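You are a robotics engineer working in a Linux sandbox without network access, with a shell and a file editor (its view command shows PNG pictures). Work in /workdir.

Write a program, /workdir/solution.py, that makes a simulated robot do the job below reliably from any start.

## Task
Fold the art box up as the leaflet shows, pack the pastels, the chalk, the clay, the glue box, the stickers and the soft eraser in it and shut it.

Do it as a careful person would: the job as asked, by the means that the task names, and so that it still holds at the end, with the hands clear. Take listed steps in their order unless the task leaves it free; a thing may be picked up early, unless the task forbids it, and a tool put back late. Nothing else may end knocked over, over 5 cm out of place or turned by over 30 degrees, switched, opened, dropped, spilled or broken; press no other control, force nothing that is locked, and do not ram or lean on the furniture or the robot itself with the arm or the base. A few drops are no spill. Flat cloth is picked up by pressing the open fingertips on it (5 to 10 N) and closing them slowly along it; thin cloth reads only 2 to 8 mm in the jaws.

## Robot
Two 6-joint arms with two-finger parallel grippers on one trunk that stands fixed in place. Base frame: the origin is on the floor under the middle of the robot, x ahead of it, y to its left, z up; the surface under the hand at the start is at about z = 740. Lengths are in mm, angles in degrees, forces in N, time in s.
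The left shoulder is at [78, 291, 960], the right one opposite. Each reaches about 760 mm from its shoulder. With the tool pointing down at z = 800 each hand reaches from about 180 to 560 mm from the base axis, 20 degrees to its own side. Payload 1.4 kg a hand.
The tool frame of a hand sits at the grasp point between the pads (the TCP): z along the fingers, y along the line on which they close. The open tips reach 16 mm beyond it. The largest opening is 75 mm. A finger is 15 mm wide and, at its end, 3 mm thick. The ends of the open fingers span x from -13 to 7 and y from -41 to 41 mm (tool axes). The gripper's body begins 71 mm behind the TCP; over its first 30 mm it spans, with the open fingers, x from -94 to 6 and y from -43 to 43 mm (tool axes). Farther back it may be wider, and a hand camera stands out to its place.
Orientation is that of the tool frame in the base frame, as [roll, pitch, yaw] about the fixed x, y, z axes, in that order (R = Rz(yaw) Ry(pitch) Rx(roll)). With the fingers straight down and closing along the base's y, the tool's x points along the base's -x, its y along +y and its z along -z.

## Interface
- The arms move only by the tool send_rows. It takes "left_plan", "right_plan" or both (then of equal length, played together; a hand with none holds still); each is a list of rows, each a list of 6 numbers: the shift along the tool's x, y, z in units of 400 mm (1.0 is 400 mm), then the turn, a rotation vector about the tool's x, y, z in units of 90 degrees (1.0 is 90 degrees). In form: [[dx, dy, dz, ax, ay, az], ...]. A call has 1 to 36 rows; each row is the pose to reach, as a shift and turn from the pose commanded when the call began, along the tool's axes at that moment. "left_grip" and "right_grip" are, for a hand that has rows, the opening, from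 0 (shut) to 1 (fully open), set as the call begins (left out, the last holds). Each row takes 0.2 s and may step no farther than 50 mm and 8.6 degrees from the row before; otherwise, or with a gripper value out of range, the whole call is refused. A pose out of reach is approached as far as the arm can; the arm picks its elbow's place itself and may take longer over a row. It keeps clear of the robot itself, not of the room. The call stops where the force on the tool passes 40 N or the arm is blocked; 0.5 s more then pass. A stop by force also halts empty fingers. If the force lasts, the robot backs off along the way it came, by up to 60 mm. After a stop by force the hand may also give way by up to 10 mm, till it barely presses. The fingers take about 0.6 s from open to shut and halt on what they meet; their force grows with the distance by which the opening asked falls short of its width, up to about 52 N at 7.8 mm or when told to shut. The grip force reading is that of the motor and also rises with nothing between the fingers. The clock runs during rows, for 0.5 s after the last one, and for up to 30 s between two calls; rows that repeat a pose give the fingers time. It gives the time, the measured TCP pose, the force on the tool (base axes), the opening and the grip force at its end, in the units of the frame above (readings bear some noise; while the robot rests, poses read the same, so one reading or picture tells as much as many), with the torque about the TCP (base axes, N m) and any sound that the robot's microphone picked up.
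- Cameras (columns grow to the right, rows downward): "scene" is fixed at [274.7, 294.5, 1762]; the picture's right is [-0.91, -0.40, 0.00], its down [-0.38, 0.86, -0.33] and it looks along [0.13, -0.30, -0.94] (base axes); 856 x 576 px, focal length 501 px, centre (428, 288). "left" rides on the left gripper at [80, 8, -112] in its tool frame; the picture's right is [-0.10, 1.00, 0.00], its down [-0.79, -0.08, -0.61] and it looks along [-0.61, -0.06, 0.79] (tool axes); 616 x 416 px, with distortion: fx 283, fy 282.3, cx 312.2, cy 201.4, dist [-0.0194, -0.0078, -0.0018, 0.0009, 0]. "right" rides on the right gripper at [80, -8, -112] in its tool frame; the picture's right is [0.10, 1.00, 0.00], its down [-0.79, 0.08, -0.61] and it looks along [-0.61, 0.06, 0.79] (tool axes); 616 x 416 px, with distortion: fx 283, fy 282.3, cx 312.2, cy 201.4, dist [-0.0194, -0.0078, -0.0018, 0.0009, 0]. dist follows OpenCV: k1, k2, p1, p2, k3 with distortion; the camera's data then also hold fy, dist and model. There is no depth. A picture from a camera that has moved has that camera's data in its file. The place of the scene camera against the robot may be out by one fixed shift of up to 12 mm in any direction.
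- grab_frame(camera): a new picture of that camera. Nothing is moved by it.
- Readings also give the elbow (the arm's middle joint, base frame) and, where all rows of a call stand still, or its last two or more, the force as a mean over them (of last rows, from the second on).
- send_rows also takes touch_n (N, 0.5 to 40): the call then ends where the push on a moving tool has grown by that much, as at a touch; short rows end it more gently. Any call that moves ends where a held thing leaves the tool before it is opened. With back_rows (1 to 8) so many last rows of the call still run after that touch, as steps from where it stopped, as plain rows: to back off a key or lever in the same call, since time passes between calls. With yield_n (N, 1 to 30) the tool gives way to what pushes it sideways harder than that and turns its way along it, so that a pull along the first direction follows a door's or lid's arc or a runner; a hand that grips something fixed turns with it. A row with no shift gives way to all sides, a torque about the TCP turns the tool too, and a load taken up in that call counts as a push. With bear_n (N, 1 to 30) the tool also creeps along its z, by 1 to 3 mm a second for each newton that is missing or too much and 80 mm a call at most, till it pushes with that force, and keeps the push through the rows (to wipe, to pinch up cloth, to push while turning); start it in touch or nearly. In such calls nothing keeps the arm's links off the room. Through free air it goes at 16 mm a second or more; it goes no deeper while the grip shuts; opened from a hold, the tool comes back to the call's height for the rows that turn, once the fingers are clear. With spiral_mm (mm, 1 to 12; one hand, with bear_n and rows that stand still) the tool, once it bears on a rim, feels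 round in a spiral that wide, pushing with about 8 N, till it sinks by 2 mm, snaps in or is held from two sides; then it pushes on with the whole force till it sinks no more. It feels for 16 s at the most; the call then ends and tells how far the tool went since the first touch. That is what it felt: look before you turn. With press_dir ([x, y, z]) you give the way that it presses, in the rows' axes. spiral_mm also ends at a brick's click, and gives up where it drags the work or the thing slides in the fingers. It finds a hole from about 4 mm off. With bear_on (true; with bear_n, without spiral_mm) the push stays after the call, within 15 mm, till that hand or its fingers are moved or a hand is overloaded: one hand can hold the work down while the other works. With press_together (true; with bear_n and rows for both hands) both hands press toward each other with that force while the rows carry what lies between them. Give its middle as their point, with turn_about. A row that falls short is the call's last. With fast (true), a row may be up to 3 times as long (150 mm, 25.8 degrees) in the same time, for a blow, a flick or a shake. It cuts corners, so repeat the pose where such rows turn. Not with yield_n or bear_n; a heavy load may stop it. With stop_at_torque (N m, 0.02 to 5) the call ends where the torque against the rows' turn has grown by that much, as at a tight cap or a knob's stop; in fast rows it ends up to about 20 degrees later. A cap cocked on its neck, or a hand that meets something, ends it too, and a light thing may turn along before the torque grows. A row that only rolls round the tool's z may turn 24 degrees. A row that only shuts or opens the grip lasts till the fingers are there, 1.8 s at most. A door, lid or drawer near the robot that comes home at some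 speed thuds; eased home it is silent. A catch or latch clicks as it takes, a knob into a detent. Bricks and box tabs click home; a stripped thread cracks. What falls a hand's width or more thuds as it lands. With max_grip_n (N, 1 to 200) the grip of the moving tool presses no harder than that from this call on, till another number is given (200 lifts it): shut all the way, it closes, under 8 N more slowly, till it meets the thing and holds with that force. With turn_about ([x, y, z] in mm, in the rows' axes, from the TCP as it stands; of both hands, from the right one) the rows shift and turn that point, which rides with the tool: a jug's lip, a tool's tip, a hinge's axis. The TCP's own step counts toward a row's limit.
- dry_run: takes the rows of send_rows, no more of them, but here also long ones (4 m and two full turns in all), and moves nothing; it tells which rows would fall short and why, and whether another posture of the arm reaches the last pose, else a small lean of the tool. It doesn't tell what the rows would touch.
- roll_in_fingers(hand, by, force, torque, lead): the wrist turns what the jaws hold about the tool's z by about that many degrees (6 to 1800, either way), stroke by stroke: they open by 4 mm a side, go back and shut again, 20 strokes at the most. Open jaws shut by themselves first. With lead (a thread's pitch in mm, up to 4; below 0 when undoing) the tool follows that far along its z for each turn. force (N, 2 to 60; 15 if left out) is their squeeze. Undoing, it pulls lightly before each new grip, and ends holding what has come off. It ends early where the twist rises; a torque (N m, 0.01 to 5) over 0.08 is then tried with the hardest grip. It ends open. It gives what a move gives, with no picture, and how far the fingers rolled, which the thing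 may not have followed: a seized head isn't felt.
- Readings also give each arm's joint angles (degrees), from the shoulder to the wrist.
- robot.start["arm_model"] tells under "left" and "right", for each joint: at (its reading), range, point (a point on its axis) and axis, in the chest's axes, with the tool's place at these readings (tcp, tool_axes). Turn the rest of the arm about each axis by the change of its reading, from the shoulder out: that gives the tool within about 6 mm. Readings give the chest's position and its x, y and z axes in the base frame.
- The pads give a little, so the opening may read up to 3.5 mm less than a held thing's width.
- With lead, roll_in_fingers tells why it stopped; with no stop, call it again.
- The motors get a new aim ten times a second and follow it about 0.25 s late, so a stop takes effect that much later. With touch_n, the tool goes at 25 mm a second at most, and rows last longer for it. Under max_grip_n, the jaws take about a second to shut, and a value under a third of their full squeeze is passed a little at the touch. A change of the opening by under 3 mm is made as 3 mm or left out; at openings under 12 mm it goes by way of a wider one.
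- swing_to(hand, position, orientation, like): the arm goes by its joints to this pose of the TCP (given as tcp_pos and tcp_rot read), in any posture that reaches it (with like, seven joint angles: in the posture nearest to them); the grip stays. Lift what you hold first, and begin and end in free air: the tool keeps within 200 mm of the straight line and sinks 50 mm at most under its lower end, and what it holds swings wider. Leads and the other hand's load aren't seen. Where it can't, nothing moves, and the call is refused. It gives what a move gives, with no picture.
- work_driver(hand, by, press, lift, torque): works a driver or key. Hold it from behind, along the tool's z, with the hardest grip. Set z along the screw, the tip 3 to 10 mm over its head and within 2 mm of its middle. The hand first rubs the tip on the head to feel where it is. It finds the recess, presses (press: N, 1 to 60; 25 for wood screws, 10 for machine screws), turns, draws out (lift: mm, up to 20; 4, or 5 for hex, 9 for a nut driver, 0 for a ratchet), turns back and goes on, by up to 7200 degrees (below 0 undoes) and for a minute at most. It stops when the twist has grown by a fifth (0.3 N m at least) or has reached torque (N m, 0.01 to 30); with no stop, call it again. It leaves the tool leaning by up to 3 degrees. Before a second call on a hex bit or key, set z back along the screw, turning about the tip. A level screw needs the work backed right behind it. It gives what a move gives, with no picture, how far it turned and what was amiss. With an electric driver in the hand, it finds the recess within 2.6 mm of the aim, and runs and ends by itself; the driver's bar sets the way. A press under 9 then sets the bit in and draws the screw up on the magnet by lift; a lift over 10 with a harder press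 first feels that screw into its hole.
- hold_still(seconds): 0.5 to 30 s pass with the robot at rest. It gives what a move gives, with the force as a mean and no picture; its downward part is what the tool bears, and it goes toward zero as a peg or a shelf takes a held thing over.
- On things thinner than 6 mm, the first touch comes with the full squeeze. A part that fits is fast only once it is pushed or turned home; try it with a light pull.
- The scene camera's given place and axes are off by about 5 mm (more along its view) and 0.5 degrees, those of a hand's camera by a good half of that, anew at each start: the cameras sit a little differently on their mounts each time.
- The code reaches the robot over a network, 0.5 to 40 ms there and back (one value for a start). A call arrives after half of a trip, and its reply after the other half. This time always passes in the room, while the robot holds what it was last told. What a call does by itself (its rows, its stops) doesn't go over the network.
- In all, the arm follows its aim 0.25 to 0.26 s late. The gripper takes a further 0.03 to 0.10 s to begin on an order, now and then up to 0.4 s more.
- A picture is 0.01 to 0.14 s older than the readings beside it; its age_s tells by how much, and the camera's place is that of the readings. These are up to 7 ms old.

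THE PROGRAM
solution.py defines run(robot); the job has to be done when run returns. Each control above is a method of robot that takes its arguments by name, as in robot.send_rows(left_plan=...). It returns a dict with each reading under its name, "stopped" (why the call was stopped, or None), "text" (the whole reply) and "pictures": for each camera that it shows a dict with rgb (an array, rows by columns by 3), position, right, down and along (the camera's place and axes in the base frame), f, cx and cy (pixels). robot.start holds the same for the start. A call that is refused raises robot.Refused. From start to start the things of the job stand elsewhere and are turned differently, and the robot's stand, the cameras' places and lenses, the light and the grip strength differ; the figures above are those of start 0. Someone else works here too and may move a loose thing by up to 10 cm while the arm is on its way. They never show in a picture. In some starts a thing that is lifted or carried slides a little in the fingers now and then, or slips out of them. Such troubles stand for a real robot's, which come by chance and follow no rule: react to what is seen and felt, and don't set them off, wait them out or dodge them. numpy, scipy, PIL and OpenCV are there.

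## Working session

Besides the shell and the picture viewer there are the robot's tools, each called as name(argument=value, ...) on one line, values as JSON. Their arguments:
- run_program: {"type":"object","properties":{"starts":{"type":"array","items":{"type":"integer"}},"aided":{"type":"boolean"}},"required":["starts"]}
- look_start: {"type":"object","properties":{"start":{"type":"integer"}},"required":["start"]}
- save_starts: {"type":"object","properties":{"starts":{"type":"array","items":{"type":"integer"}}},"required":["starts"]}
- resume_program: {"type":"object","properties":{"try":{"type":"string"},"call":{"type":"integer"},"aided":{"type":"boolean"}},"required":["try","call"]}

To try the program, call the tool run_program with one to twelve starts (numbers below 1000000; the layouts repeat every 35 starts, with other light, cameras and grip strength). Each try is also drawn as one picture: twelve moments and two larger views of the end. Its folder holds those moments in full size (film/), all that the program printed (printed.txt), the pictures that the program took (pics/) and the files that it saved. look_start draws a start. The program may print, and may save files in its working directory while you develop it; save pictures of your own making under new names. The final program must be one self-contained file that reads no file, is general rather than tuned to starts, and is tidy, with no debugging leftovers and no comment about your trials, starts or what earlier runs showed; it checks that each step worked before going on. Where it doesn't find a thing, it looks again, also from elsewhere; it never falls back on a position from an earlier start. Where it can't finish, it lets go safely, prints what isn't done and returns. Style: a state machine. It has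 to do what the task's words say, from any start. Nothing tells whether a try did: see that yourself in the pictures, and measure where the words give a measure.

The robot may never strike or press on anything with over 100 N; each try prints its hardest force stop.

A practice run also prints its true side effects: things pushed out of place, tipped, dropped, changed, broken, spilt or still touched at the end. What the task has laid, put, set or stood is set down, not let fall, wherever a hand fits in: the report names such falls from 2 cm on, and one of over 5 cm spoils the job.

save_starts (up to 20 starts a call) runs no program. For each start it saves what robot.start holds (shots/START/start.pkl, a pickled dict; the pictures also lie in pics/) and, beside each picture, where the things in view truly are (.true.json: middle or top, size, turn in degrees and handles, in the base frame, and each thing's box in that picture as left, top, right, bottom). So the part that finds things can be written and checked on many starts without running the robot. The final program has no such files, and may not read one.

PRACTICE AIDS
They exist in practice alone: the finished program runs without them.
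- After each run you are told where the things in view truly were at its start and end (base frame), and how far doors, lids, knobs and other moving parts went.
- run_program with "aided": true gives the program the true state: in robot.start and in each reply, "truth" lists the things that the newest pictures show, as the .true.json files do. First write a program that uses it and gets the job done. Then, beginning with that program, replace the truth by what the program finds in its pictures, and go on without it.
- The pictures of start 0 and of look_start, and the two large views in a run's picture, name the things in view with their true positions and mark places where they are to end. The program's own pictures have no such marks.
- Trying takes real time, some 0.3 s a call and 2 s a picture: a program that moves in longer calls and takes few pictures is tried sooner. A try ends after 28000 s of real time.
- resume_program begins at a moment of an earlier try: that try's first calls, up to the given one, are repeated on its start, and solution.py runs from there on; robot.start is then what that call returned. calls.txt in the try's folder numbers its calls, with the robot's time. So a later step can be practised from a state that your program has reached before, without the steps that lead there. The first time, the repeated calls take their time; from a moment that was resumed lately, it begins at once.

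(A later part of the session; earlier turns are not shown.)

```bash
cd /workdir; ls; cat dev/t.sh; cat dev/l.sh; wc -l src/*.py; ls runs | tail -15; df -h /workdir | tail -1
```

```text
bak
dev
pics
runs
shots
solution.py
src
start0
# t.sh RUN N starts...: the last N log lines without traceback
r=$1; n=$2; shift; shift
for s in "$@"; do echo "--- $s"; grep -v -E '^( {4,}[^ >]|  File|Traceback|lib.Trouble)' /workdir/runs/${r}_start$s/log.txt | tail -$n | cut -c1-210; done
d=$(ls -d /workdir/runs/${1:-}* | sort | tail -1); echo $d; cut -c1-${2:-230} $d/log.txt
   121 src/a_math.py
   124 src/b_arm.py
    96 src/c_box.py
   125 src/d_view.py
   232 src/e_track.py
   240 src/e_where.py
   238 src/f_body.py
   311 src/h_moves.py
   189 src/i_survey.py
   430 src/j_work.py
   485 src/k_job.py
  2591 total
062_start5
062_start8
062_start9
063_start10
063_start11
063_start12
063_start15
063_start16
063_start24
063_start28
063_start4
063_start5
063_start6
063_start7
063_start8
/dev/vda        252G   25G   57G  31% /
```

```bash
cd /workdir; cat src/k_job.py
```

```text
# ---------------------------------------------------------------- the job

WORK_PLACE, PACKING_PLACE = on_table(408, -50, -20), on_table(380, -20, 10)  # where both arms reach best
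NEARLY = np.array([30, 7])  # how near the blank has to be drawn to a place

# what each thing is to lie on, or where it is to lie in the box (x, y, yaw)
PACKING = {'pastels': (-35, 30, 0), 'chalk': 'pastels', 'clay': (-35, -35, 0), 'glue box': (49, 0, 90),
           'stickers': 'glue box', 'soft eraser': 'clay'}

SIDES = dict(near=(0, 110), far=(0, 110))
FRONT_EARS = dict(far_front_ear=(-60, 120), near_front_ear=(-60, 120))
BACK_EARS = dict(near_back_ear=(-60, 120), far_back_ear=(-60, 120))
FRONT = dict(front=(0, 95), top=(0, 90), inner=(0, 100))
LID = dict(back=(0, 92), lid=(0, 95), flap=(-10, 110), near_wing=(0, 110), far_wing=(0, 110))

# For each state: how often it may be entered, the state to go on with after trouble in it, the creases that
# have to be measured again then, and what is left undone if the job ends in it.
State = namedtuple('State', 'patience fallback creases undone')
UNFOLDED, UNSHUT = 'the box is not folded up, nothing is packed and it is not shut', 'the box is not shut'
STATES = {
    'survey': State(4, 'survey', {}, UNFOLDED),
    'plan_work': State(5, 'plan_work', {}, UNFOLDED),
    'drag_blank': State(14, 'plan_work', {}, UNFOLDED),
    'hook_side': State(5, 'drag_blank', SIDES, UNFOLDED),
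    'carry_blank': State(5, 'drag_blank', SIDES, UNFOLDED),
    'raise_sides': State(10, 'raise_sides', SIDES, UNFOLDED),
    'front_ears': State(16, 'front_ears', FRONT_EARS, UNFOLDED),
    'raise_front': State(6, 'front_ears', {'front': (0, 80), **FRONT_EARS}, UNFOLDED),
    'roll_front': State(4, 'roll_front', FRONT, UNFOLDED),
    'lock_front': State(4, 'roll_front', FRONT, UNFOLDED),
    'back_ears': State(10, 'back_ears', BACK_EARS, UNFOLDED),
    'raise_lid': State(4, 'raise_lid', LID, UNFOLDED),
    'fold_wings': State(20, 'fold_wings', LID, UNFOLDED),
    'fold_flap': State(8, 'fold_flap', LID, UNFOLDED),
    'set_box': State(6, 'set_box', LID, UNSHUT),
    'pack': State(24, 'pack', {}, UNSHUT),
    'lower_lid': State(4, 'fold_wings', LID, UNSHUT),
    'tuck_flap': State(4, 'check_lid', LID, UNSHUT),
    'press_lid': State(4, 'check_lid', LID, UNSHUT),
    'check_lid': State(8, 'fold_wings', LID, UNSHUT),
    'recover': State(20, None, {}, None),
}


class Job(Mover):
    """The job as a state machine: each state is a method that gives the name of the next."""
    stops = None  # the places to which the blank is still to be drawn; it is hooked at the last
    place = along = None  # where the tray is made, and where its front wall is hooked
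    filled = False  # whether all things are packed
    closing = None  # the left hand's path for shutting the lid

    def __init__(self, robot):
        super().__init__(robot)
        self.visits, self.working = Counter(), 'survey'

    def step(self, state):
        """Runs a state and gives the next one, or None at the end."""
        self.visits[state] += 1
        self.working = self.working if state == 'recover' else state
        if self.visits[state] > STATES[state].patience:
            return self.give_up()
        try:
            return getattr(self, state)()
        except (Trouble, self.robot.Refused) as trouble:
            print(f'{state}: {trouble}')
            return 'recover'

    def free_hands(self):
        self.hold, self.pressing = None, False
        loads = [self.let_go(arm) for arm in (self.right, self.left)]
        for arm in (self.right, self.left, self.right):
            with contextlib.suppress(NoWay):
                self.rest(arm)
        return [load.name for load in loads if load]

    def recover(self):
        """Frees the hands after trouble and looks how things stand."""
        state, dropped = STATES[self.working], self.free_hands()
        if self.working == 'survey':
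            self.reset(1)
            return 'survey'
        self.look(2.5 * ON_TABLE, **state.creases)
        if state.creases:
            self.inspect(self.left if self.locked else self.right, **state.creases)
        for name in dropped:
            self.find_again(name, looks=2)
        return state.fallback

    def give_up(self):
        with contextlib.suppress(Trouble, self.robot.Refused):
            self.free_hands()
        print(f'Not done: {STATES[self.working].undone}.')
        if STATES[self.working].undone == UNSHUT and self.unpacked():
            print(f'Not packed: {", ".join(self.unpacked())}.')

    def in_the_way(self, floors, margin=14):
        """The things that the box would meet in these places."""
        rim = rim_of(placed(self.box))[::3]
        rim = np.vstack([app(floor, rim) for floor in floors])
        return [name for name in THINGS if name in self.blocks and self.blocks[name].room(rim, 0).min() < margin]

    def passing(self, stops):
        """The places through which the blank passes on its way by some stops."""
        return [blend(a, b, part) for a, b in zip([self.box.floor] + stops, stops) for part in np.linspace(0, 1, 7)[1:]]

    def can_drag(self, stops):
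        there = copy.copy(self)
        with contextlib.suppress(NoWay):
            for stop in stops:
                for _ in range(3):
                    if (gap(there.box.floor, stop) > NEARLY).any():
                        there.box = there.box.but(there.plan_drag(stop)[0][-1])
            return (gap(there.box.floor, stops[-1]) <= NEARLY).all()
        return False

    def plan_stops(self, start):
        """The stops on the blank's way to where it is hooked, with a detour if that spares moving a thing."""
        here, rim = self.box.floor, rim_of(placed(self.box))[::3]
        detours = [pose(blend(here, start, 0.5)[:3, 3] + [x, y, 0], blend(here, start, turn)[:3, :3])
                   for x, y in itertools.product(range(-100, 101, 25), range(-120, 121, 40)) for turn in (0.25, 0.5, 0.75, 1)]
        detours = [T for T in detours if self.table.depth(app(T, [0, 50, 0])) > 50 and self.table.room(app(T, rim), 0).min() > 10]

        def cost(stops):
            met = [self.blocks[name] for margin in (5, 22) for name in self.in_the_way(self.passing(stops), margin)]
            bother = sum(60 + min(stretch(arm, block.pose[:3, 3]) for arm in (self.left, self.right)) for block in met)
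            return bother + sum(120 + gap(a, b) @ [1, 3] for a, b in zip([here] + stops, stops))

        routes = sorted([[start]] + [[T, start] for T in detours], key=cost)
        return next((stops for stops in routes[:8] if len(stops) == 1 or self.can_drag(stops)), [start])

    def work_places(self, along):
        """The places for making the tray, with the front wall hooked there: (worth, place, things in the way, along)."""
        table, choices = self.table, tray_ways(along)
        places = np.array([on_table(*p) for p in itertools.product(range(385, 476, 15), range(-178, 63, 16), range(-40, -9, 5))])
        slack = self.left.solve(places[:, None] @ np.array(carry_path(np.eye(4), np.eye(4))))[1].min(1)
        for ways in choices:
            places, slack = places[slack > 2], slack[slack > 2]
            slack = np.minimum(slack, np.max([self.right.solve(places[:, None] @ poses_of(way.path))[1].min(1) for way in ways], 0))
        rim = rim_of(placed(self.box))[::3]
        for place, worth in zip(places[slack > 2], np.minimum(slack[slack > 2], 7)):
            dragged = np.vstack([app(blend(self.box.floor, place, part), rim) for part in (0.25, 0.5, 0.75, 1)])
            room = min(table.room(dragged[-len(rim):], -10).min(),
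                       table.depth(app(place, [(-10, -87, 0), (-10, 87, 0), (along - 20, -215, 0)])).min())
            overhang = max(-table.depth(app(place, [(-101, -87, 0), (-101, 87, 0)])).min(), 0)
            if room > 12:
                rooms = {name: block.room(dragged, 0).min() for name, block in self.blocks.items() if name in THINGS}
                crowded = {name for name in rooms if rooms[name] < 22}.union(self.cramping(place, along))
                room = min([room, 36] + [rooms[name] for name in rooms if name not in crowded])
                worth += room / 6 - overhang / 10 - along / 30 - gap(place, WORK_PLACE) @ [0.04, 0.2] - 4 * len(crowded)
                yield worth, place, crowded, along

    def cramping(self, place, along):
        """The things that would be in the right hand's way as it makes the tray at a place."""
        low = low_sweep(along)
        return [name for name in THINGS if name in self.blocks and self.blocks[name].room(app(place, low[:, :3]), low[:, 3]).min() < 14]

    def plan_work(self):
        """Chooses where the blank is to be hooked and where the tray is to be made, and clears that place."""
        for arm in (self.left, self.right):
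            self.rest(arm)
            self.grip(arm, OPEN)
        places = sorted((option for along in FRONT_HOOKS for option in self.work_places(along)), key=lambda option: -option[0])
        for worth, self.place, crowded, self.along in places[:120]:
            cleared = copy.copy(self)
            cleared.box = self.box.but(self.place)
            cleared.blocks = {name: block for name, block in self.blocks.items() if name not in crowded}
            if all(cleared.best_way(self.right, ways) for ways in tray_ways(self.along)[::-1]):
                starts = [(shift, pose(shift * self.table.pose[:3, 0]) @ self.place) for shift in range(-36, 49, 12)]
                ease, start = max(((cleared.hooking(start, 23) - abs(shift) / 8, start) for shift, start in starts), key=lambda pair: pair[0])
                if ease > -np.inf:
                    self.stops = self.plan_stops(start)
                    names = [name for name in THINGS if name in self.in_the_way(self.passing(self.stops), 22) + self.cramping(self.place, self.along)]
                    self.log('work', round(worth, 1), self.place[:2, 3], round(yaw_of(self.place)), [(*T[:2, 3].round().astype(int).tolist(), round(yaw_of(T))) for T in self.stops], crowded, names, self.along)
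                    self.clear_away(names)
                    return 'drag_blank'
        raise Trouble('there is no room to fold the box')

    def clear_away(self, names, floors=()):
        """Puts things aside, out of the box's way through these places and to its work place."""
        floors = [self.box.floor, *floors, *self.passing(self.stops), self.place, self.place @ pose([0, -70, 0])]
        boxes = [self.box.but(floor) for floor in floors]
        while names:
            name, *names = sorted(names, key=lambda name: not self.plan_move(name, self.free_spots(name, boxes)))
            self.park(name, boxes)

    def off_edge(self, point, margin):
        """Whether a fingertip that hooks card at a point comes down well on the table or else well beside it."""
        return abs(self.table.depth(point) - 5) > margin

    def hooking(self, floor, margin):
        """How easily the hands can take the blank up where its floor is and carry it to the work place; -inf if not at all."""
        there = copy.copy(self)
        there.box = self.box.but(floor)
        if (self.off_edge(app(floor, SIDE_EDGE[:3, 3]), margin) and there.room_for(there.box) > -8
                and there.margin(self.left, carry_path(floor, self.place), 20, skip=[*PANELS, 'partner']).min() > 4):
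            return (there.best_way(self.right, far_press_ways()) or [-np.inf])[0]
        return -np.inf

    def drag_blank(self):
        """Draws the flat blank to where it is to be hooked."""
        for arm in (self.left, self.right):
            self.rest(arm)
        self.look(2.5 * ON_TABLE)
        if (gap(self.box.floor, self.stops[-1]) < NEARLY).all() and self.hooking(self.box.floor, 11) > -np.inf:
            self.stops = self.stops[-1:]
            return 'hook_side'
        if len(self.stops) > 1 and (gap(self.box.floor, self.stops[0]) < NEARLY).all():
            self.stops.pop(0)
        floors, poses = self.plan_drag(self.stops[0])
        self.log('drag', len(floors), len(poses), floors[-1][:2, 3].round(), round(yaw_of(floors[-1])))
        if self.in_the_way(floors[1:], 5):
            self.clear_away(self.in_the_way(floors[1:], 5), floors)
        else:
            self.drag_box(floors, poses, min(7 + self.visits['drag_blank'], 12))
        return 'drag_blank'

    def hook_side(self):
        """The right hand holds the far side down; the left takes the near side and turns the blank up, which creases both."""
        left, right = self.left, self.right
        self.hold_down(right, self.choose(right, far_press_ways()).path, 0)
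        if self.box.angles['near'] < 38:
            self.hook(left, SIDE_HOOK)
            self.go({left: left.pose @ CENTRING}, {left: 0}, stride=5, wait=4, max_grip_n=200)
        else:
            self.slip_over(left, self.box['near'] @ SIDE_GRIP)
            self.grip(left, 0, max_grip_n=200)
            self.follow(left, [Box(about_far(turn), {'near': angle})['near'] @ SIDE_GRIP for turn, angle in ((10, 48), (23, 26))], stride=10)
        self.rep('side', left)
        if left.opening < 1:
            raise Trouble('the near side is not in the jaws')
        grip = inv(self.box.floor) @ left.pose
        self.follow(left, [turned_up(grip, turn) for turn in (7, 14, 21, 27)], wait=1)
        self.follow(left, [turned_up(grip, turn) for turn in (21, 14, 9)])
        self.lift_off(right, 30)
        flat = self.box.but(far=22, near=25)
        self.box = flat.but(flat.floor @ about_far(30))
        self.rest(right)
        self.box = flat
        return 'carry_blank'

    def carry_blank(self):
        """Sets the blank down in its place and folds the near side over."""
        left, path = self.left, carry_path(self.box.floor, self.place @ pose([-9, 0, 0]))
        self.go({left: path[0]})
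        self.go({left: path[1:6]}, turn=5, wait=1)
        self.go({left: path[6:9]}, wait=1)
        self.go({left: path[9:-1]}, wait=1)
        self.grip(left, 30, 4)
        self.box = self.box.but(self.place, near=60, far=18)
        self.go({left: path[-1]})
        self.approach(left, FLOOR_PRESS, OPEN)
        self.inspect(self.right, 2.5 * ON_TABLE, near=(30, 90), far=(0, 40))
        return 'raise_sides' if self.box.angles['far'] > 8 and self.box.angles['near'] > 40 else 'drag_blank'

    def raise_sides(self):
        self.hold_floor(self.place)
        side = next((side for side in ('far', 'near') if self.box.angles[side] < 80), None)
        if side is None:
            return 'front_ears'
        way, back = side_push_paths(self.box, side)
        self.approach(self.right, way, 40)
        self.follow(self.right, way[1], wait=1)
        self.follow(self.right, way[2:], stride=8, wait=2)
        self.follow(self.right, back, stride=8)
        self.box = self.box.but(**{side: 89, side + '_front_ear': -38, side + '_back_ear': -38})
        self.inspect(self.right, **{side: (20, 110), side + '_front_ear': (-60, 10)})
        return 'raise_sides'

    def front_ears(self):
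        self.hold_floor(self.place)
        ear = next((ear for ear in ('far_front_ear', 'near_front_ear') if self.box.angles[ear] < 72), None)
        if ear is None:
            return 'raise_front'
        self.fold(self.right, ear, ear_ways(self.box, ear), dwell=30)
        self.inspect(self.right, **{ear: (-40, 120)})
        return 'front_ears'

    def raise_front(self):
        self.hold_floor(self.place)
        paths = [front_hook_path(along) for along in sorted((-30, *FRONT_HOOKS), key=lambda along: abs(along - self.along))
                 if self.off_edge(app(self.box.floor, [along - 5, -203, 0]), 12)]
        paths = [path for path in paths if self.margin(self.right, self.box.floor @ poses_of(path), HOOK_OPENING).min() > 0]
        path = paths[(self.visits['raise_front'] - 1) % len(paths)] if paths else front_hook_path(self.along)
        self.hook(self.right, path)
        self.follow(self.right, [pose(shift) @ path[-1].pose for shift in ([0, -25, 0], [0, -50, 40])], stride=10)
        self.box = self.box.but(front=44)
        self.inspect(self.right, front=(0, 80))
        return 'roll_front' if self.box.angles['front'] > 25 else 'raise_front'

    def roll_front(self):
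        self.hold_floor(self.place)
        right, paths = self.right, roll_paths(self.box)
        self.approach(right, paths[0][0], 60)
        self.follow(right, paths[0][0][1])
        self.follow(right, paths[0][0][2:], stride=10)
        for path, opening in paths[1:]:
            self.follow(right, path, opening, stride=8)
        return 'lock_front'

    def lock_front(self):
        """Squeezes the inner wall upright, so that its tabs find their slots, and presses them home."""
        right, self.heard = self.right, ''
        self.follow(right, [clamp_step(29, -13, 3, -78), clamp_step(29, -5, 3, -81)], 0, turn=2, wait=2, max_grip_n=200)
        self.follow(right, clamp_step(29), 0, turn=3, wait=4, max_grip_n=6)
        self.follow(right, clamp_step(36, 0, 14), stride=6, wait=1)
        self.rep('slid', right)
        y = app(inv(self.box.floor) @ right.pose, TIP)[1] + 1
        self.follow(right, [clamp_step(30, y=y - 1), clamp_step(-12, y=y)], 16, wait=1, max_grip_n=200)
        self.follow(right, clamp_step(-10, y=y), 0, wait=3)
        self.follow(right, [clamp_step(-2, 0, force, y) for force in (4, 25)], stride=8, wait=2)
        self.rep('pressed', right)
        self.follow(right, [clamp_step(-2, y=y), clamp_step(-50, y=y)])
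        self.box = self.box.but(front=90, top=85, inner=95, near=90, far=90, near_front_ear=90, far_front_ear=90)
        if 'click' not in self.heard:
            raise Trouble('the tabs have not clicked home')
        self.locked = True
        return 'back_ears'

    def back_ears(self):
        self.hold_front()
        ear = next((ear for ear in ('near_back_ear', 'far_back_ear') if self.box.angles[ear] < 75), None)
        if ear is None:
            return 'raise_lid'
        self.sweep(self.left, self.choose(self.left, sweep_ways(self.box, ear)))
        self.box = self.box.but(**{ear: 92})
        self.inspect(self.left, **{ear: (-40, 120)})
        return 'back_ears'

    def raise_lid(self):
        self.hold_front()
        box = placed(self.box).but(back=0)
        courses = [(-abs(flap) / 10, course(box.but(tilted(box.floor, 14), back=-3), dict(back=92, flap=flap), dict(back=30, flap=0), box.floor))
                   for flap in (0, -10, 10)]
        self.fold(self.left, 'flap', [fold_way('flap', grip, *c) for grip in FLAP_GRIPS for c in courses])
        self.inspect(self.left, back=(0, 60))
        return 'fold_wings' if self.box.angles['back'] > 15 else 'raise_lid'

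    def fold_wings(self):
        self.hold_front()
        wing = next((wing for wing in ('near_wing', 'far_wing') if self.box.angles[wing] < 81), None)
        if wing is None:
            return 'fold_flap'
        box, way = placed(self.box), 1 if wing == 'far_wing' else -1
        grips = [pinch(36, 48 * way, slant * way, camera) for slant in (45, 60, 80) for camera in (1, -1)]
        courses = [(end / 10 - 6 * (end < 157) - abs(last - 40) / 10,
                    course(box, {'back': last, 'flap': -12 * (end > 150), wing: end}, {'back': 30, 'flap': 0, wing: let_go_at(end)}))
                   for last in (25, 47, 70) for end in ((157, 110, 90) if box.angles[wing] < 40 else (157, 152))]
        self.fold(self.left, wing, [fold_way(wing, grip, *c) for grip in grips for c in courses], dwell=30)
        self.inspect(self.left, back=(5, 60), **{wing: (0, 110)})
        return 'fold_wings'

    def fold_flap(self):
        self.hold_front()
        courses = [((end - 150) / 3 + last / 10, course(placed(self.box), dict(back=last, flap=end), dict(back=30, flap=let_go_at(end))))
                   for end in (150, 140, 130, 120) for last in (10, 20, 35)]
        self.fold(self.left, 'flap', [fold_way('flap', grip, *c) for grip in FLAP_GRIPS for c in courses])
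        self.inspect(self.left, back=(5, 60), flap=(0, 110))
        return 'set_box' if self.box.angles['flap'] > 55 else 'fold_flap'

    def set_box(self):
        """Slides the box to where both hands reach into it and it can be shut."""
        if self.filled:
            return 'lower_lid'
        self.hold_front()
        self.choose(self.left, closing_ways(self.box), PACKING_PLACE)
        return 'pack'

    def slots(self, name):
        """The places (worth, pose) in the box for a thing: its own, or if that is taken any that is free."""
        block, slot, floor = self.blocks[name], PACKING[name], self.box.floor @ pose([0, 0, CARD / 2])
        others = {key: other for key, other in self.blocks.items() if key != name and key in THINGS}
        tops = {key: other.pose @ pose([0, 0, other.size[2] / 2]) for key, other in others.items()
                if self.packed(key) and lies_flat(other, self.things(but=key))}
        own = [tops[slot]] if slot in tops else [] if slot in THINGS else [floor @ pose([*slot[:2], 0], Rz(slot[2]))]
        spare = [floor @ pose([x, y, 0], Rz(yaw)) for x, y, yaw in itertools.product(range(-70, 71, 10), range(-50, 61, 10), (0, 90))]
        for bases in (own, [*tops.values(), *spare]):
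            laid = [Block(base @ pose([0, 0, block.size[2] / 2]), block.size) for base in bases]
            free = [spot.pose for spot in laid if self.inside(spot)
                    and all(other.room(spot.outline(), 0).min() > 3 for other in others.values())]
            if free:
                break
        return [(0, T @ pose(R=Rz(yaw))) for T in free[::len(free) // 30 + 1] for yaw in range(0, 360, 90 if name == 'stickers' else 180)]

    def inside(self, block):
        """Whether a thing lies in the box, under its rim and clear of where the wings and the flap go."""
        corners = app(inv(self.box.floor), block.corners())
        return ((corners > [-94, -74, -5]) & (corners < [94, 87, 49])).all()

    def packed(self, name):
        """Whether a thing is in the box; one that lies aslant has to be well down in it."""
        block = self.blocks.get(name)
        return block is not None and self.inside(block) and (lies_flat(block, self.things(but=name)) or block.top() < TABLE + 36)

    def unpacked(self):
        return [] if self.filled else [name for name in PACKING if not self.packed(name)]

    def pack(self):
        """Packs one thing: if there is one, one that can be picked up as it lies."""
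        self.release_front()
        self.look()
        for name in THINGS.keys() - self.blocks.keys():
            with contextlib.suppress(Trouble):
                self.find_again(name)
        names = [name for name in self.unpacked() if name in self.blocks]
        if not self.unpacked():
            self.filled, self.blocks = True, {'table': self.table}
            return 'lower_lid'
        if not names:
            return self.give_up()
        options = [(name, self.slots(name)) for name in names if PACKING[name] not in names]
        for name, slots in sorted(options, key=lambda option: not self.plan_move(*option)):
            if self.move_thing(name, slots):
                return 'pack'
        self.park(names[self.visits['pack'] % len(names)], [self.box])
        return 'pack'

    def lower_lid(self):
        """Pushes the lid over till its wings are in the box and its flap lies on the right hand's inner finger."""
        left, right, raised = self.left, self.right, 2 + len(LID_RAISING)
        self.rest(left)
        self.hold_front()
        self.closing = path = self.choose(left, closing_ways(self.box)).path
        self.approach(left, path, 0)
        self.follow(left, path[1], wait=1)
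        self.follow(left, path[2:raised], stride=12, wait=20)
        self.grip(right, HORN_OPENING)
        self.hold, horn = None, horn_step(HORN_LEANS[0], 8, 1.5, 5)
        self.follow(right, [clamp_step(12), horn_step(HORN_LEANS[0], 6), horn], stride=8, wait=1)
        self.follow_both(path[raised:raised + len(LID_LOWERING)], horn, stride=8, wait=1)
        self.box = self.box.but(back=90, lid=62)
        self.look(back=(60, 92), lid=(20, 95))
        if self.box.angles['lid'] < 54:
            raise Trouble('the lid does not come down')
        return 'tuck_flap'

    def tuck_flap(self):
        """Stands the shoehorn up, so that the flap slides down it into the box as the lid is pushed on."""
        self.follow(self.right, [horn_step(lean) for lean in HORN_LEANS], turn=4, wait=1)
        self.follow(self.left, self.closing[-1 - len(LID_TUCKING):-1], stride=5, wait=2)
        self.box = self.box.but(lid=82, flap=100)
        self.look(lid=(45, 95))
        self.rep('tucked', self.left)
        if self.box.angles['lid'] < 74:
            raise Trouble('the flap does not go in')
        return 'press_lid'

    def press_lid(self):
        """Draws the shoehorn out and presses the lid home."""
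        left, (far, steep) = self.left, HORN_LEANS
        T, out = inv(self.box.floor) @ left.pose, horn_step(far).pose
        home = up(T, 55 - app(T, TIP)[2])
        self.follow_both(Step(up(T, -8), (0, 0, -7)), [horn_step((far + steep) / 2), out, out @ pose([0, 0, -35])],
                         {self.right: HORN_OPENING + 5}, stride=8, turn=6)
        self.rep('out', left)
        self.follow(left, Step(home, (0, 0, -9)), stride=6, wait=25)
        self.rep('pressed', left)
        self.box = self.box.but(lid=90, flap=90)
        self.follow(left, [home, up(home, 15)], stride=3)
        self.lift_off(left)
        return 'check_lid'

    def check_lid(self):
        """Looks whether the lid stays shut with the hands clear, and presses it again if it stands ajar."""
        self.inspect(self.right, back=(60, 92), lid=(20, 100))
        for arm in (self.right, self.left):
            self.rest(arm)
        ajar = 180 - self.box.angles['back'] - self.box.angles['lid']
        if ajar < 4:
            print('The box is folded up, packed and shut.')
            return None
        if ajar > 17:
            raise Trouble('the lid has come open')
        T = up(lid_step(self.box, 0, 90, 90, 130, 2, 20, 0).pose, -1)
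        self.hold_down(self.left, [Step(up(T, 75)), Step(up(T, 45)), Step(T), Step(T, 12 * DOWN)], 0)
        self.follow(self.left, Step(T, 12 * DOWN), wait=25)
        self.follow(self.left, [T, up(T, 15), up(T, 60)], stride=3)
        return 'check_lid'


def run(robot):
    job, state = Job(robot), 'survey'
    while state:
        state = job.step(state)
```

```bash
cd /workdir; cat src/a_math.py src/b_arm.py src/c_box.py
```

```text
"""Folds the art box from its flat blank, packs six things in it and shuts it.

Lengths are in mm, angles in degrees and forces in N. A pose is a 4 x 4 matrix.
"""
import contextlib
import copy
import functools
import itertools
import math
import re
from collections import Counter, namedtuple

import cv2
import numpy as np
from scipy import ndimage, optimize
from scipy.spatial.transform import Rotation

# ---------------------------------------------------------------- geometry

DOWN = np.array([0.0, 0.0, -1.0])


def sin(angle):
    return np.sin(np.radians(angle))


def cos(angle):
    return np.cos(np.radians(angle))


def unit(v):
    v = np.asarray(v, float)
    return v / np.linalg.norm(v, axis=-1, keepdims=True)


def rotv(v):
    """The rotation matrix of a rotation vector in radians."""
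    return cv2.Rodrigues(np.asarray(v, float))[0]


def logr(R):
    return Rotation.from_matrix(R).as_rotvec()


def Rx(angle):
    return rotv([math.radians(angle), 0, 0])


def Ry(angle):
    return rotv([0, math.radians(angle), 0])


def Rz(angle):
    return rotv([0, 0, math.radians(angle)])


def pose(p=(0, 0, 0), R=np.eye(3)):
    T = np.eye(4)
    T[:3, :3], T[:3, 3] = R, p
    return T


def inv(T):
    return pose(-T[:3, :3].T @ T[:3, 3], T[:3, :3].T)


def app(T, points):
    return np.asarray(points, float) @ T[:3, :3].T + T[:3, 3]


def up(T, height):
    return pose([0, 0, height]) @ T


def about(point, R):
    """The motion that turns by R about a point."""
    return pose(point, R) @ pose(-np.asarray(point, float))


def aim(z, x):
    """The orientation with this z axis and its x axis as near as can be to x."""
    z = unit(z)
    x = unit(np.asarray(x, float) - z * np.dot(x, z))
    return np.c_[x, np.cross(z, x), z]


def blend(A, B, part):
    return pose(A[:3, 3] + part * (B[:3, 3] - A[:3, 3]), A[:3, :3] @ rotv(part * logr(A[:3, :3].T @ B[:3, :3])))


def gap(A, B):
    """The distance and the angle between two poses."""
    trace = np.trace(A[:3, :3].T @ B[:3, :3])
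    return np.array([np.linalg.norm(A[:3, 3] - B[:3, 3]), math.degrees(math.acos(np.clip((trace - 1) / 2, -1, 1)))])


def bearing(v):
    return math.degrees(math.atan2(v[1], v[0]))


def yaw_of(T):
    return bearing(T[:, 0])


def wrap(angle, period=360):
    return (angle + period / 2) % period - period / 2


def outside(outline, points):
    """How far each point lies outside a convex outline; below 0 inside it."""
    sides = np.roll(outline, -1, 0) - outline
    rel = points[..., None, :2] - outline
    turns = sides[:, 0] * rel[..., 1] - sides[:, 1] * rel[..., 0]
    inside = (turns >= 0).all(-1) | (turns <= 0).all(-1)
    along = np.clip((rel * sides).sum(-1) / (sides * sides).sum(1), 0, 1)
    nearest = np.linalg.norm(rel - along[..., None] * sides, axis=-1).min(-1)
    return np.where(inside, -nearest, nearest)


def rectangle(length, width):
    return np.array([(-1, -1), (1, -1), (1, 1), (-1, 1)]) * [length / 2, width / 2]


# ---------------------------------------------------------------- the arms

JOINTS = [0, 1, 3, 4, 5, 6]  # where the six joints stand among the seven readings
LIMITS = np.array([[-148, 173], [-88, 118], [2, 175], [-88, 88], [2, 178], [-118, 118.0]])
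STIFFNESS = np.array([80, 80, 80, 10, 10, 10.0])  # N m per radian
FLEX = np.array([0.06, 0.06, 0.06, 0.6, 0.6, 0.6])  # degrees per N m that the readings do not show
HOME, LEAN = np.array([10, 25, 90, 65, 90, 10.0]), -0.7
SHOULDER, UPPER_ARM, FOREARM, WRIST_LINK, FOREARM_BEND = 20.0, 264.0, 252.2, 74.1, 13.76
WRIST = np.array([-44.1, 0, -166.2])  # the wrist's centre in the tool frame
TIP = np.array([0, 0, 14.0])  # the fingertips in the tool frame
TRUNK = np.array([[-110, -455, 825.0], [155, 455, 890.0]])  # the slab that carries both arms
FINGER_BALLS = 28
OPEN = 75  # the jaws' widest opening


def tip_at(point, R, offset=TIP):
    """The tool pose that puts a point of the tool at a point in the room."""
    return pose(np.asarray(point, float) - R @ np.asarray(offset, float), R)


def sag(q):
    """By how much the arm's weight bends each joint beyond its reading."""
    _, q2, q3, q4, q5, _ = np.moveaxis(q, -1, 0)
    wrist = sin(q2 + q3 + q4) * (1.02 + 0.45 * sin(q5))
    elbow = wrist + 4.94 * sin(q2 + q3 - FOREARM_BEND)
    torques = 0 * q2, elbow + 8.41 * sin(q2), elbow, wrist, -0.45 * cos(q2 + q3 + q4) * cos(q5), 0 * q2
    return np.stack(torques, -1) * FLEX


class Kinematics:
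    """One arm in closed form. Every method also takes stacks of postures or poses.

    Without errors it is the arm as its readings have it. The errors are six offsets of the joints, how far the tool
    then lies from its reading in the posture HOME, and how the whole arm leans about x and y.
    """

    def __init__(self, side, errors=None):
        self.side, self.sign, self.errors = side, 1 if side == 'right' else -1, errors
        self.base, self.stand = np.array([60, -300.0 * self.sign, 960]), np.eye(4)
        if errors is not None:
            read, bent = Kinematics(side).forward(HOME)[:3, 3], self.forward(HOME)[:3, 3]
            self.stand = pose(read + errors[6:9], Rx(errors[9]) @ Ry(errors[10] + LEAN)) @ pose(-bent)

    def bend(self, q):
        """What the joints' true angles have over their readings."""
        return 0 if self.errors is None else self.errors[:6] + sag(q) - sag(HOME)

    def chain(self, q):
        """The tool's pose, a point on each joint's axis and the axes."""
        q1, q2, q3, q4, q5, q6 = np.moveaxis((q + self.bend(q))[..., None], -2, 0)
        upward = np.zeros_like(q1) + [0, 0, 1.0]
        out = cos(q1) * [1, 0, 0] + self.sign * sin(q1) * [0, 1, 0]
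        across = np.cross(upward, out)

        def way(pitch):
            return out * sin(pitch) + upward * cos(pitch)

        shoulder = self.base + SHOULDER * out
        elbow = shoulder + UPPER_ARM * way(q2)
        forearm = elbow + FOREARM * way(q2 + q3 - FOREARM_BEND)
        link, swivel = way(q2 + q3 + q4), way(q2 + q3 + q4 + 90)
        wrist = forearm + WRIST_LINK * link
        z = link * sin(q5) + self.sign * across * cos(q5)
        x = swivel * cos(q6) + self.sign * np.cross(z, swivel) * sin(q6)
        T = np.zeros(z.shape[:-1] + (4, 4))
        T[..., :3, :3] = np.stack([x, np.cross(z, x), z], -1)
        T[..., :3, 3] = wrist - T[..., :3, :3] @ WRIST
        T[..., 3, 3] = 1
        points = np.stack([self.base + 0 * out, shoulder, elbow, forearm, wrist, wrist], -2)
        axes = np.stack([self.sign * upward, across, across, across, self.sign * swivel, self.sign * z], -2)
        return self.stand @ T, app(self.stand, points), axes @ self.stand[:3, :3].T

    def forward(self, q):
        return self.chain(q)[0]

    def inverse(self, T):
        """The joint angles for a tool pose and their least distance from a limit; below 0 it is out of reach."""
        T = inv(self.stand) @ T
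        wx, wy, wz = np.moveaxis(T[..., :3, :3] @ WRIST + T[..., :3, 3] - self.base, -1, 0)
        q1 = np.arctan2(wy, wx)
        c, s = np.cos(q1), np.sin(q1)
        (x0, x1, x2), (z0, z1, z2) = [(c * T[..., 0, k] + s * T[..., 1, k], c * T[..., 1, k] - s * T[..., 0, k],
                                       T[..., 2, k]) for k in (0, 2)]
        pitch = np.arctan2(z0, z2) % (2 * np.pi)
        cp, sp = np.cos(pitch), np.sin(pitch)
        reach, height = np.hypot(wx, wy) - SHOULDER - WRIST_LINK * sp, wz - WRIST_LINK * cp
        span = np.hypot(reach, height)
        bend = np.arccos(np.clip((span ** 2 - UPPER_ARM ** 2 - FOREARM ** 2) / (2 * UPPER_ARM * FOREARM), -1, 1))
        q2 = np.arctan2(reach, height) - np.arctan2(FOREARM * np.sin(bend), UPPER_ARM + FOREARM * np.cos(bend))
        q3 = bend + math.radians(FOREARM_BEND)
        q5 = np.arccos(np.clip(self.sign * z1, -1, 1))
        q6 = np.arctan2(self.sign * (x1 * (z2 * cp + z0 * sp) - z1 * (x0 * sp + x2 * cp)), x0 * cp - x2 * sp)
        q = np.degrees(np.stack([self.sign * q1, q2, q3, pitch - q2 - q3, q5, q6], -1))
        q = q - self.bend(q)
        slack = np.minimum(q - LIMITS[:, 0], LIMITS[:, 1] - q).min(-1)
        return q, np.minimum(slack, (UPPER_ARM + FOREARM - 4 - span) / 2)

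    def hand(self, opening):
        """Balls (x, y, z, radius) that fill the hand, in the tool frame; the fingers come first."""
        layers = ((10, (-5, 3), 3), (0, (-13, 1), 4.5), (-15, (-24, -12, 0), 6.5),
                  (-32, (-36, -19, -3), 10), (-50, (-50, -29, -8), 14), (-61, (-80,), 11))
        balls = [(x, side * (opening / 2 + r), z, r) for side in (-1, 1) for z, xs, r in layers for x in xs]
        balls += [(x, y, -84, 20) for x in (-76, -44, -12) for y in (-26, 0, 26)]
        balls += [(-44, 0, z, 36) for z in (-125, -160, -185)]
        balls += [(x, -self.sign * y, z, r) for x, y, z, r in ((80, 8, -112, 19), (45, 5, -118, 9), (15, 2, -124, 9))]
        return np.array(balls, float)

    def balls(self, q, opening):
        """The centres of the balls that fill the hand and the arm, and their radii; the last one is the shoulder."""
        T, points, axes = self.chain(q)
        hand = self.hand(0)
        spread = np.multiply.outer(opening, (np.arange(len(hand)) < FINGER_BALLS)[:, None] * np.sign(hand[:, :3]) * [0, 0.5, 0])
        _, _, elbow, forearm, wrist, _ = np.moveaxis(points, -2, 0)
        shoulder, back = points[..., 1, :], -self.sign * axes[..., 4, :]
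        over = unit(np.cross(forearm - elbow, axes[..., 2, :]))
        links = [(forearm + (elbow - forearm) * part + over * rise, r) for part, rise, r in
                 ((0, 0, 42), (0.2, 12, 36), (0.4, 24, 36), (0.6, 36, 38), (0.8, 48, 42), (1, 20, 55))]
        links += [(wrist + back * 55, 38), (forearm + back * 45, 34)]
        links += [(elbow + (shoulder - elbow) * part, 46) for part in (0.3, 0.55, 0.8)] + [(points[..., 0, :], 62)]
        centres = (hand[:, :3] + spread) @ np.swapaxes(T[..., :3, :3], -1, -2) + T[..., None, :3, 3]
        centres = np.concatenate([centres, np.stack([p for p, _ in links], -2)], -2)
        return centres, np.r_[hand[:, 3], [r for _, r in links]]


# ---------------------------------------------------------------- the box

TABLE, CARD = 740.0, 2.8
Panel = namedtuple('Panel', 'parent hinge heading outline')


def strip(length, width, end_width=None):
    end_width = end_width or width
    return np.array([(0, -width / 2), (length, -end_width / 2), (length, end_width / 2), (0, width / 2)])


def flipped(outline):
    return outline[::-1] * [1, -1]


EAR = np.array([(0, -23.2), (59.9, -23.2), (59.9, 14.5), (39.9, 24.5), (0, 24.5)])
WING = np.array([(0, -75.5), (12.9, -71.8), (27.9, -56.4), (44.6, -26.8), (44.6, 57.8), (0, 75.3)])

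# The box's frame lies in the middle of its floor, x across the box and y toward the lid. A panel's frame lies in
# the middle of its crease, u away from the crease, v along it and n toward the inside. Hinge and heading place the
# crease on the parent. The near side is the one toward the robot.
PANELS = {
    'floor': Panel(None, (0, 0), 0, rectangle(203, 173.2)),
    'far': Panel('floor', (101.5, 0), 0, strip(52.8, 166.4)),
    'near': Panel('floor', (-101.5, 0), 180, strip(52.8, 166.4)),
    'far_front_ear': Panel('far', (26.4, -83.2), -90, EAR),
    'far_back_ear': Panel('far', (26.4, 83.2), 90, flipped(EAR)),
    'near_front_ear': Panel('near', (26.4, 83.2), 90, flipped(EAR)),
    'near_back_ear': Panel('near', (26.4, -83.2), -90, EAR),
    'front': Panel('floor', (0, -86.6), -90, strip(53.1, 203)),
    'top': Panel('front', (53.1, 0), 0, strip(6.8, 198)),
    'inner': Panel('top', (6.8, 0), 0, strip(50.1, 197.2, 191.4)),
    'back': Panel('floor', (0, 86.6), 90, strip(53.1, 203)),
    'lid': Panel('back', (53.1, 0), 0, strip(163.1, 194.2)),
    'flap': Panel('lid', (163.1, 0), 0, strip(45, 184.4, 160.6)),
    'far_wing': Panel('lid', (81.5, -97.1), -90, WING),
    'near_wing': Panel('lid', (81.5, 97.1), 90, flipped(WING)),
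}


class Box:
    """Where the box's floor is and how far each crease is folded."""

    def __init__(self, floor, angles=()):
        self.floor = floor
        self.angles = {**dict.fromkeys(list(PANELS)[1:], 0.0), **dict(angles)}
        self.frames = {'floor': floor}

    def but(self, floor=None, **angles):
        return Box(self.floor if floor is None else floor, {**self.angles, **angles})

    def __getitem__(self, name):
        """The pose of a panel."""
        if name not in self.frames:
            panel = PANELS[name]
            self.frames[name] = self[panel.parent] @ pose([*panel.hinge, 0], Rz(panel.heading) @ Ry(-self.angles[name]))
        return self.frames[name]

    def corners(self, name):
        outline = PANELS[name].outline
        return app(self[name], np.c_[outline, np.zeros(len(outline))])

    def holds(self, block):
        """Whether the middle of a thing is over the floor."""
        return outside(self.corners('floor')[:, :2], block.pose[:3, 3]) < 0

    def room(self, centres, radii, skip=(), touching=()):
        """The distance of each ball from the nearest panel, up to 40 mm; the panels in touching leave the fingers out."""
        room = np.full(centres.shape[:-1], 40.0)
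        radii = np.broadcast_to(radii, room.shape)
        for name, panel in PANELS.items():
            if name not in skip:
                local = app(inv(self[name]), centres)
                low, high = panel.outline.min(0), panel.outline.max(0)
                near = np.linalg.norm(local - np.clip(local, [*low, 0], [*high, 0]), axis=-1) - radii < 40
                near[..., :FINGER_BALLS] &= name not in touching
                local = local[near]
                distance = np.hypot(np.maximum(outside(panel.outline, local), 0), local[:, 2])
                room[near] = np.minimum(room[near], distance - radii[near] - CARD / 2)
        return room


def on_table(x, y, yaw):
    """The pose of the box's floor lying on the table."""
    return pose([x, y, TABLE + CARD / 2], Rz(yaw))


def pinch(u, v, slant, camera):
    """A grip in a panel's frame: the fingertips at (u, v), the hand leaning from u toward v by slant.

    The hand's camera is on the side of v with camera = 1 and on the other with -1.
    """
    c, s = cos(slant), sin(slant)
    return tip_at([u, v, 0], aim([-c, -s, 0], [-s * camera, c * camera, 0]))
```

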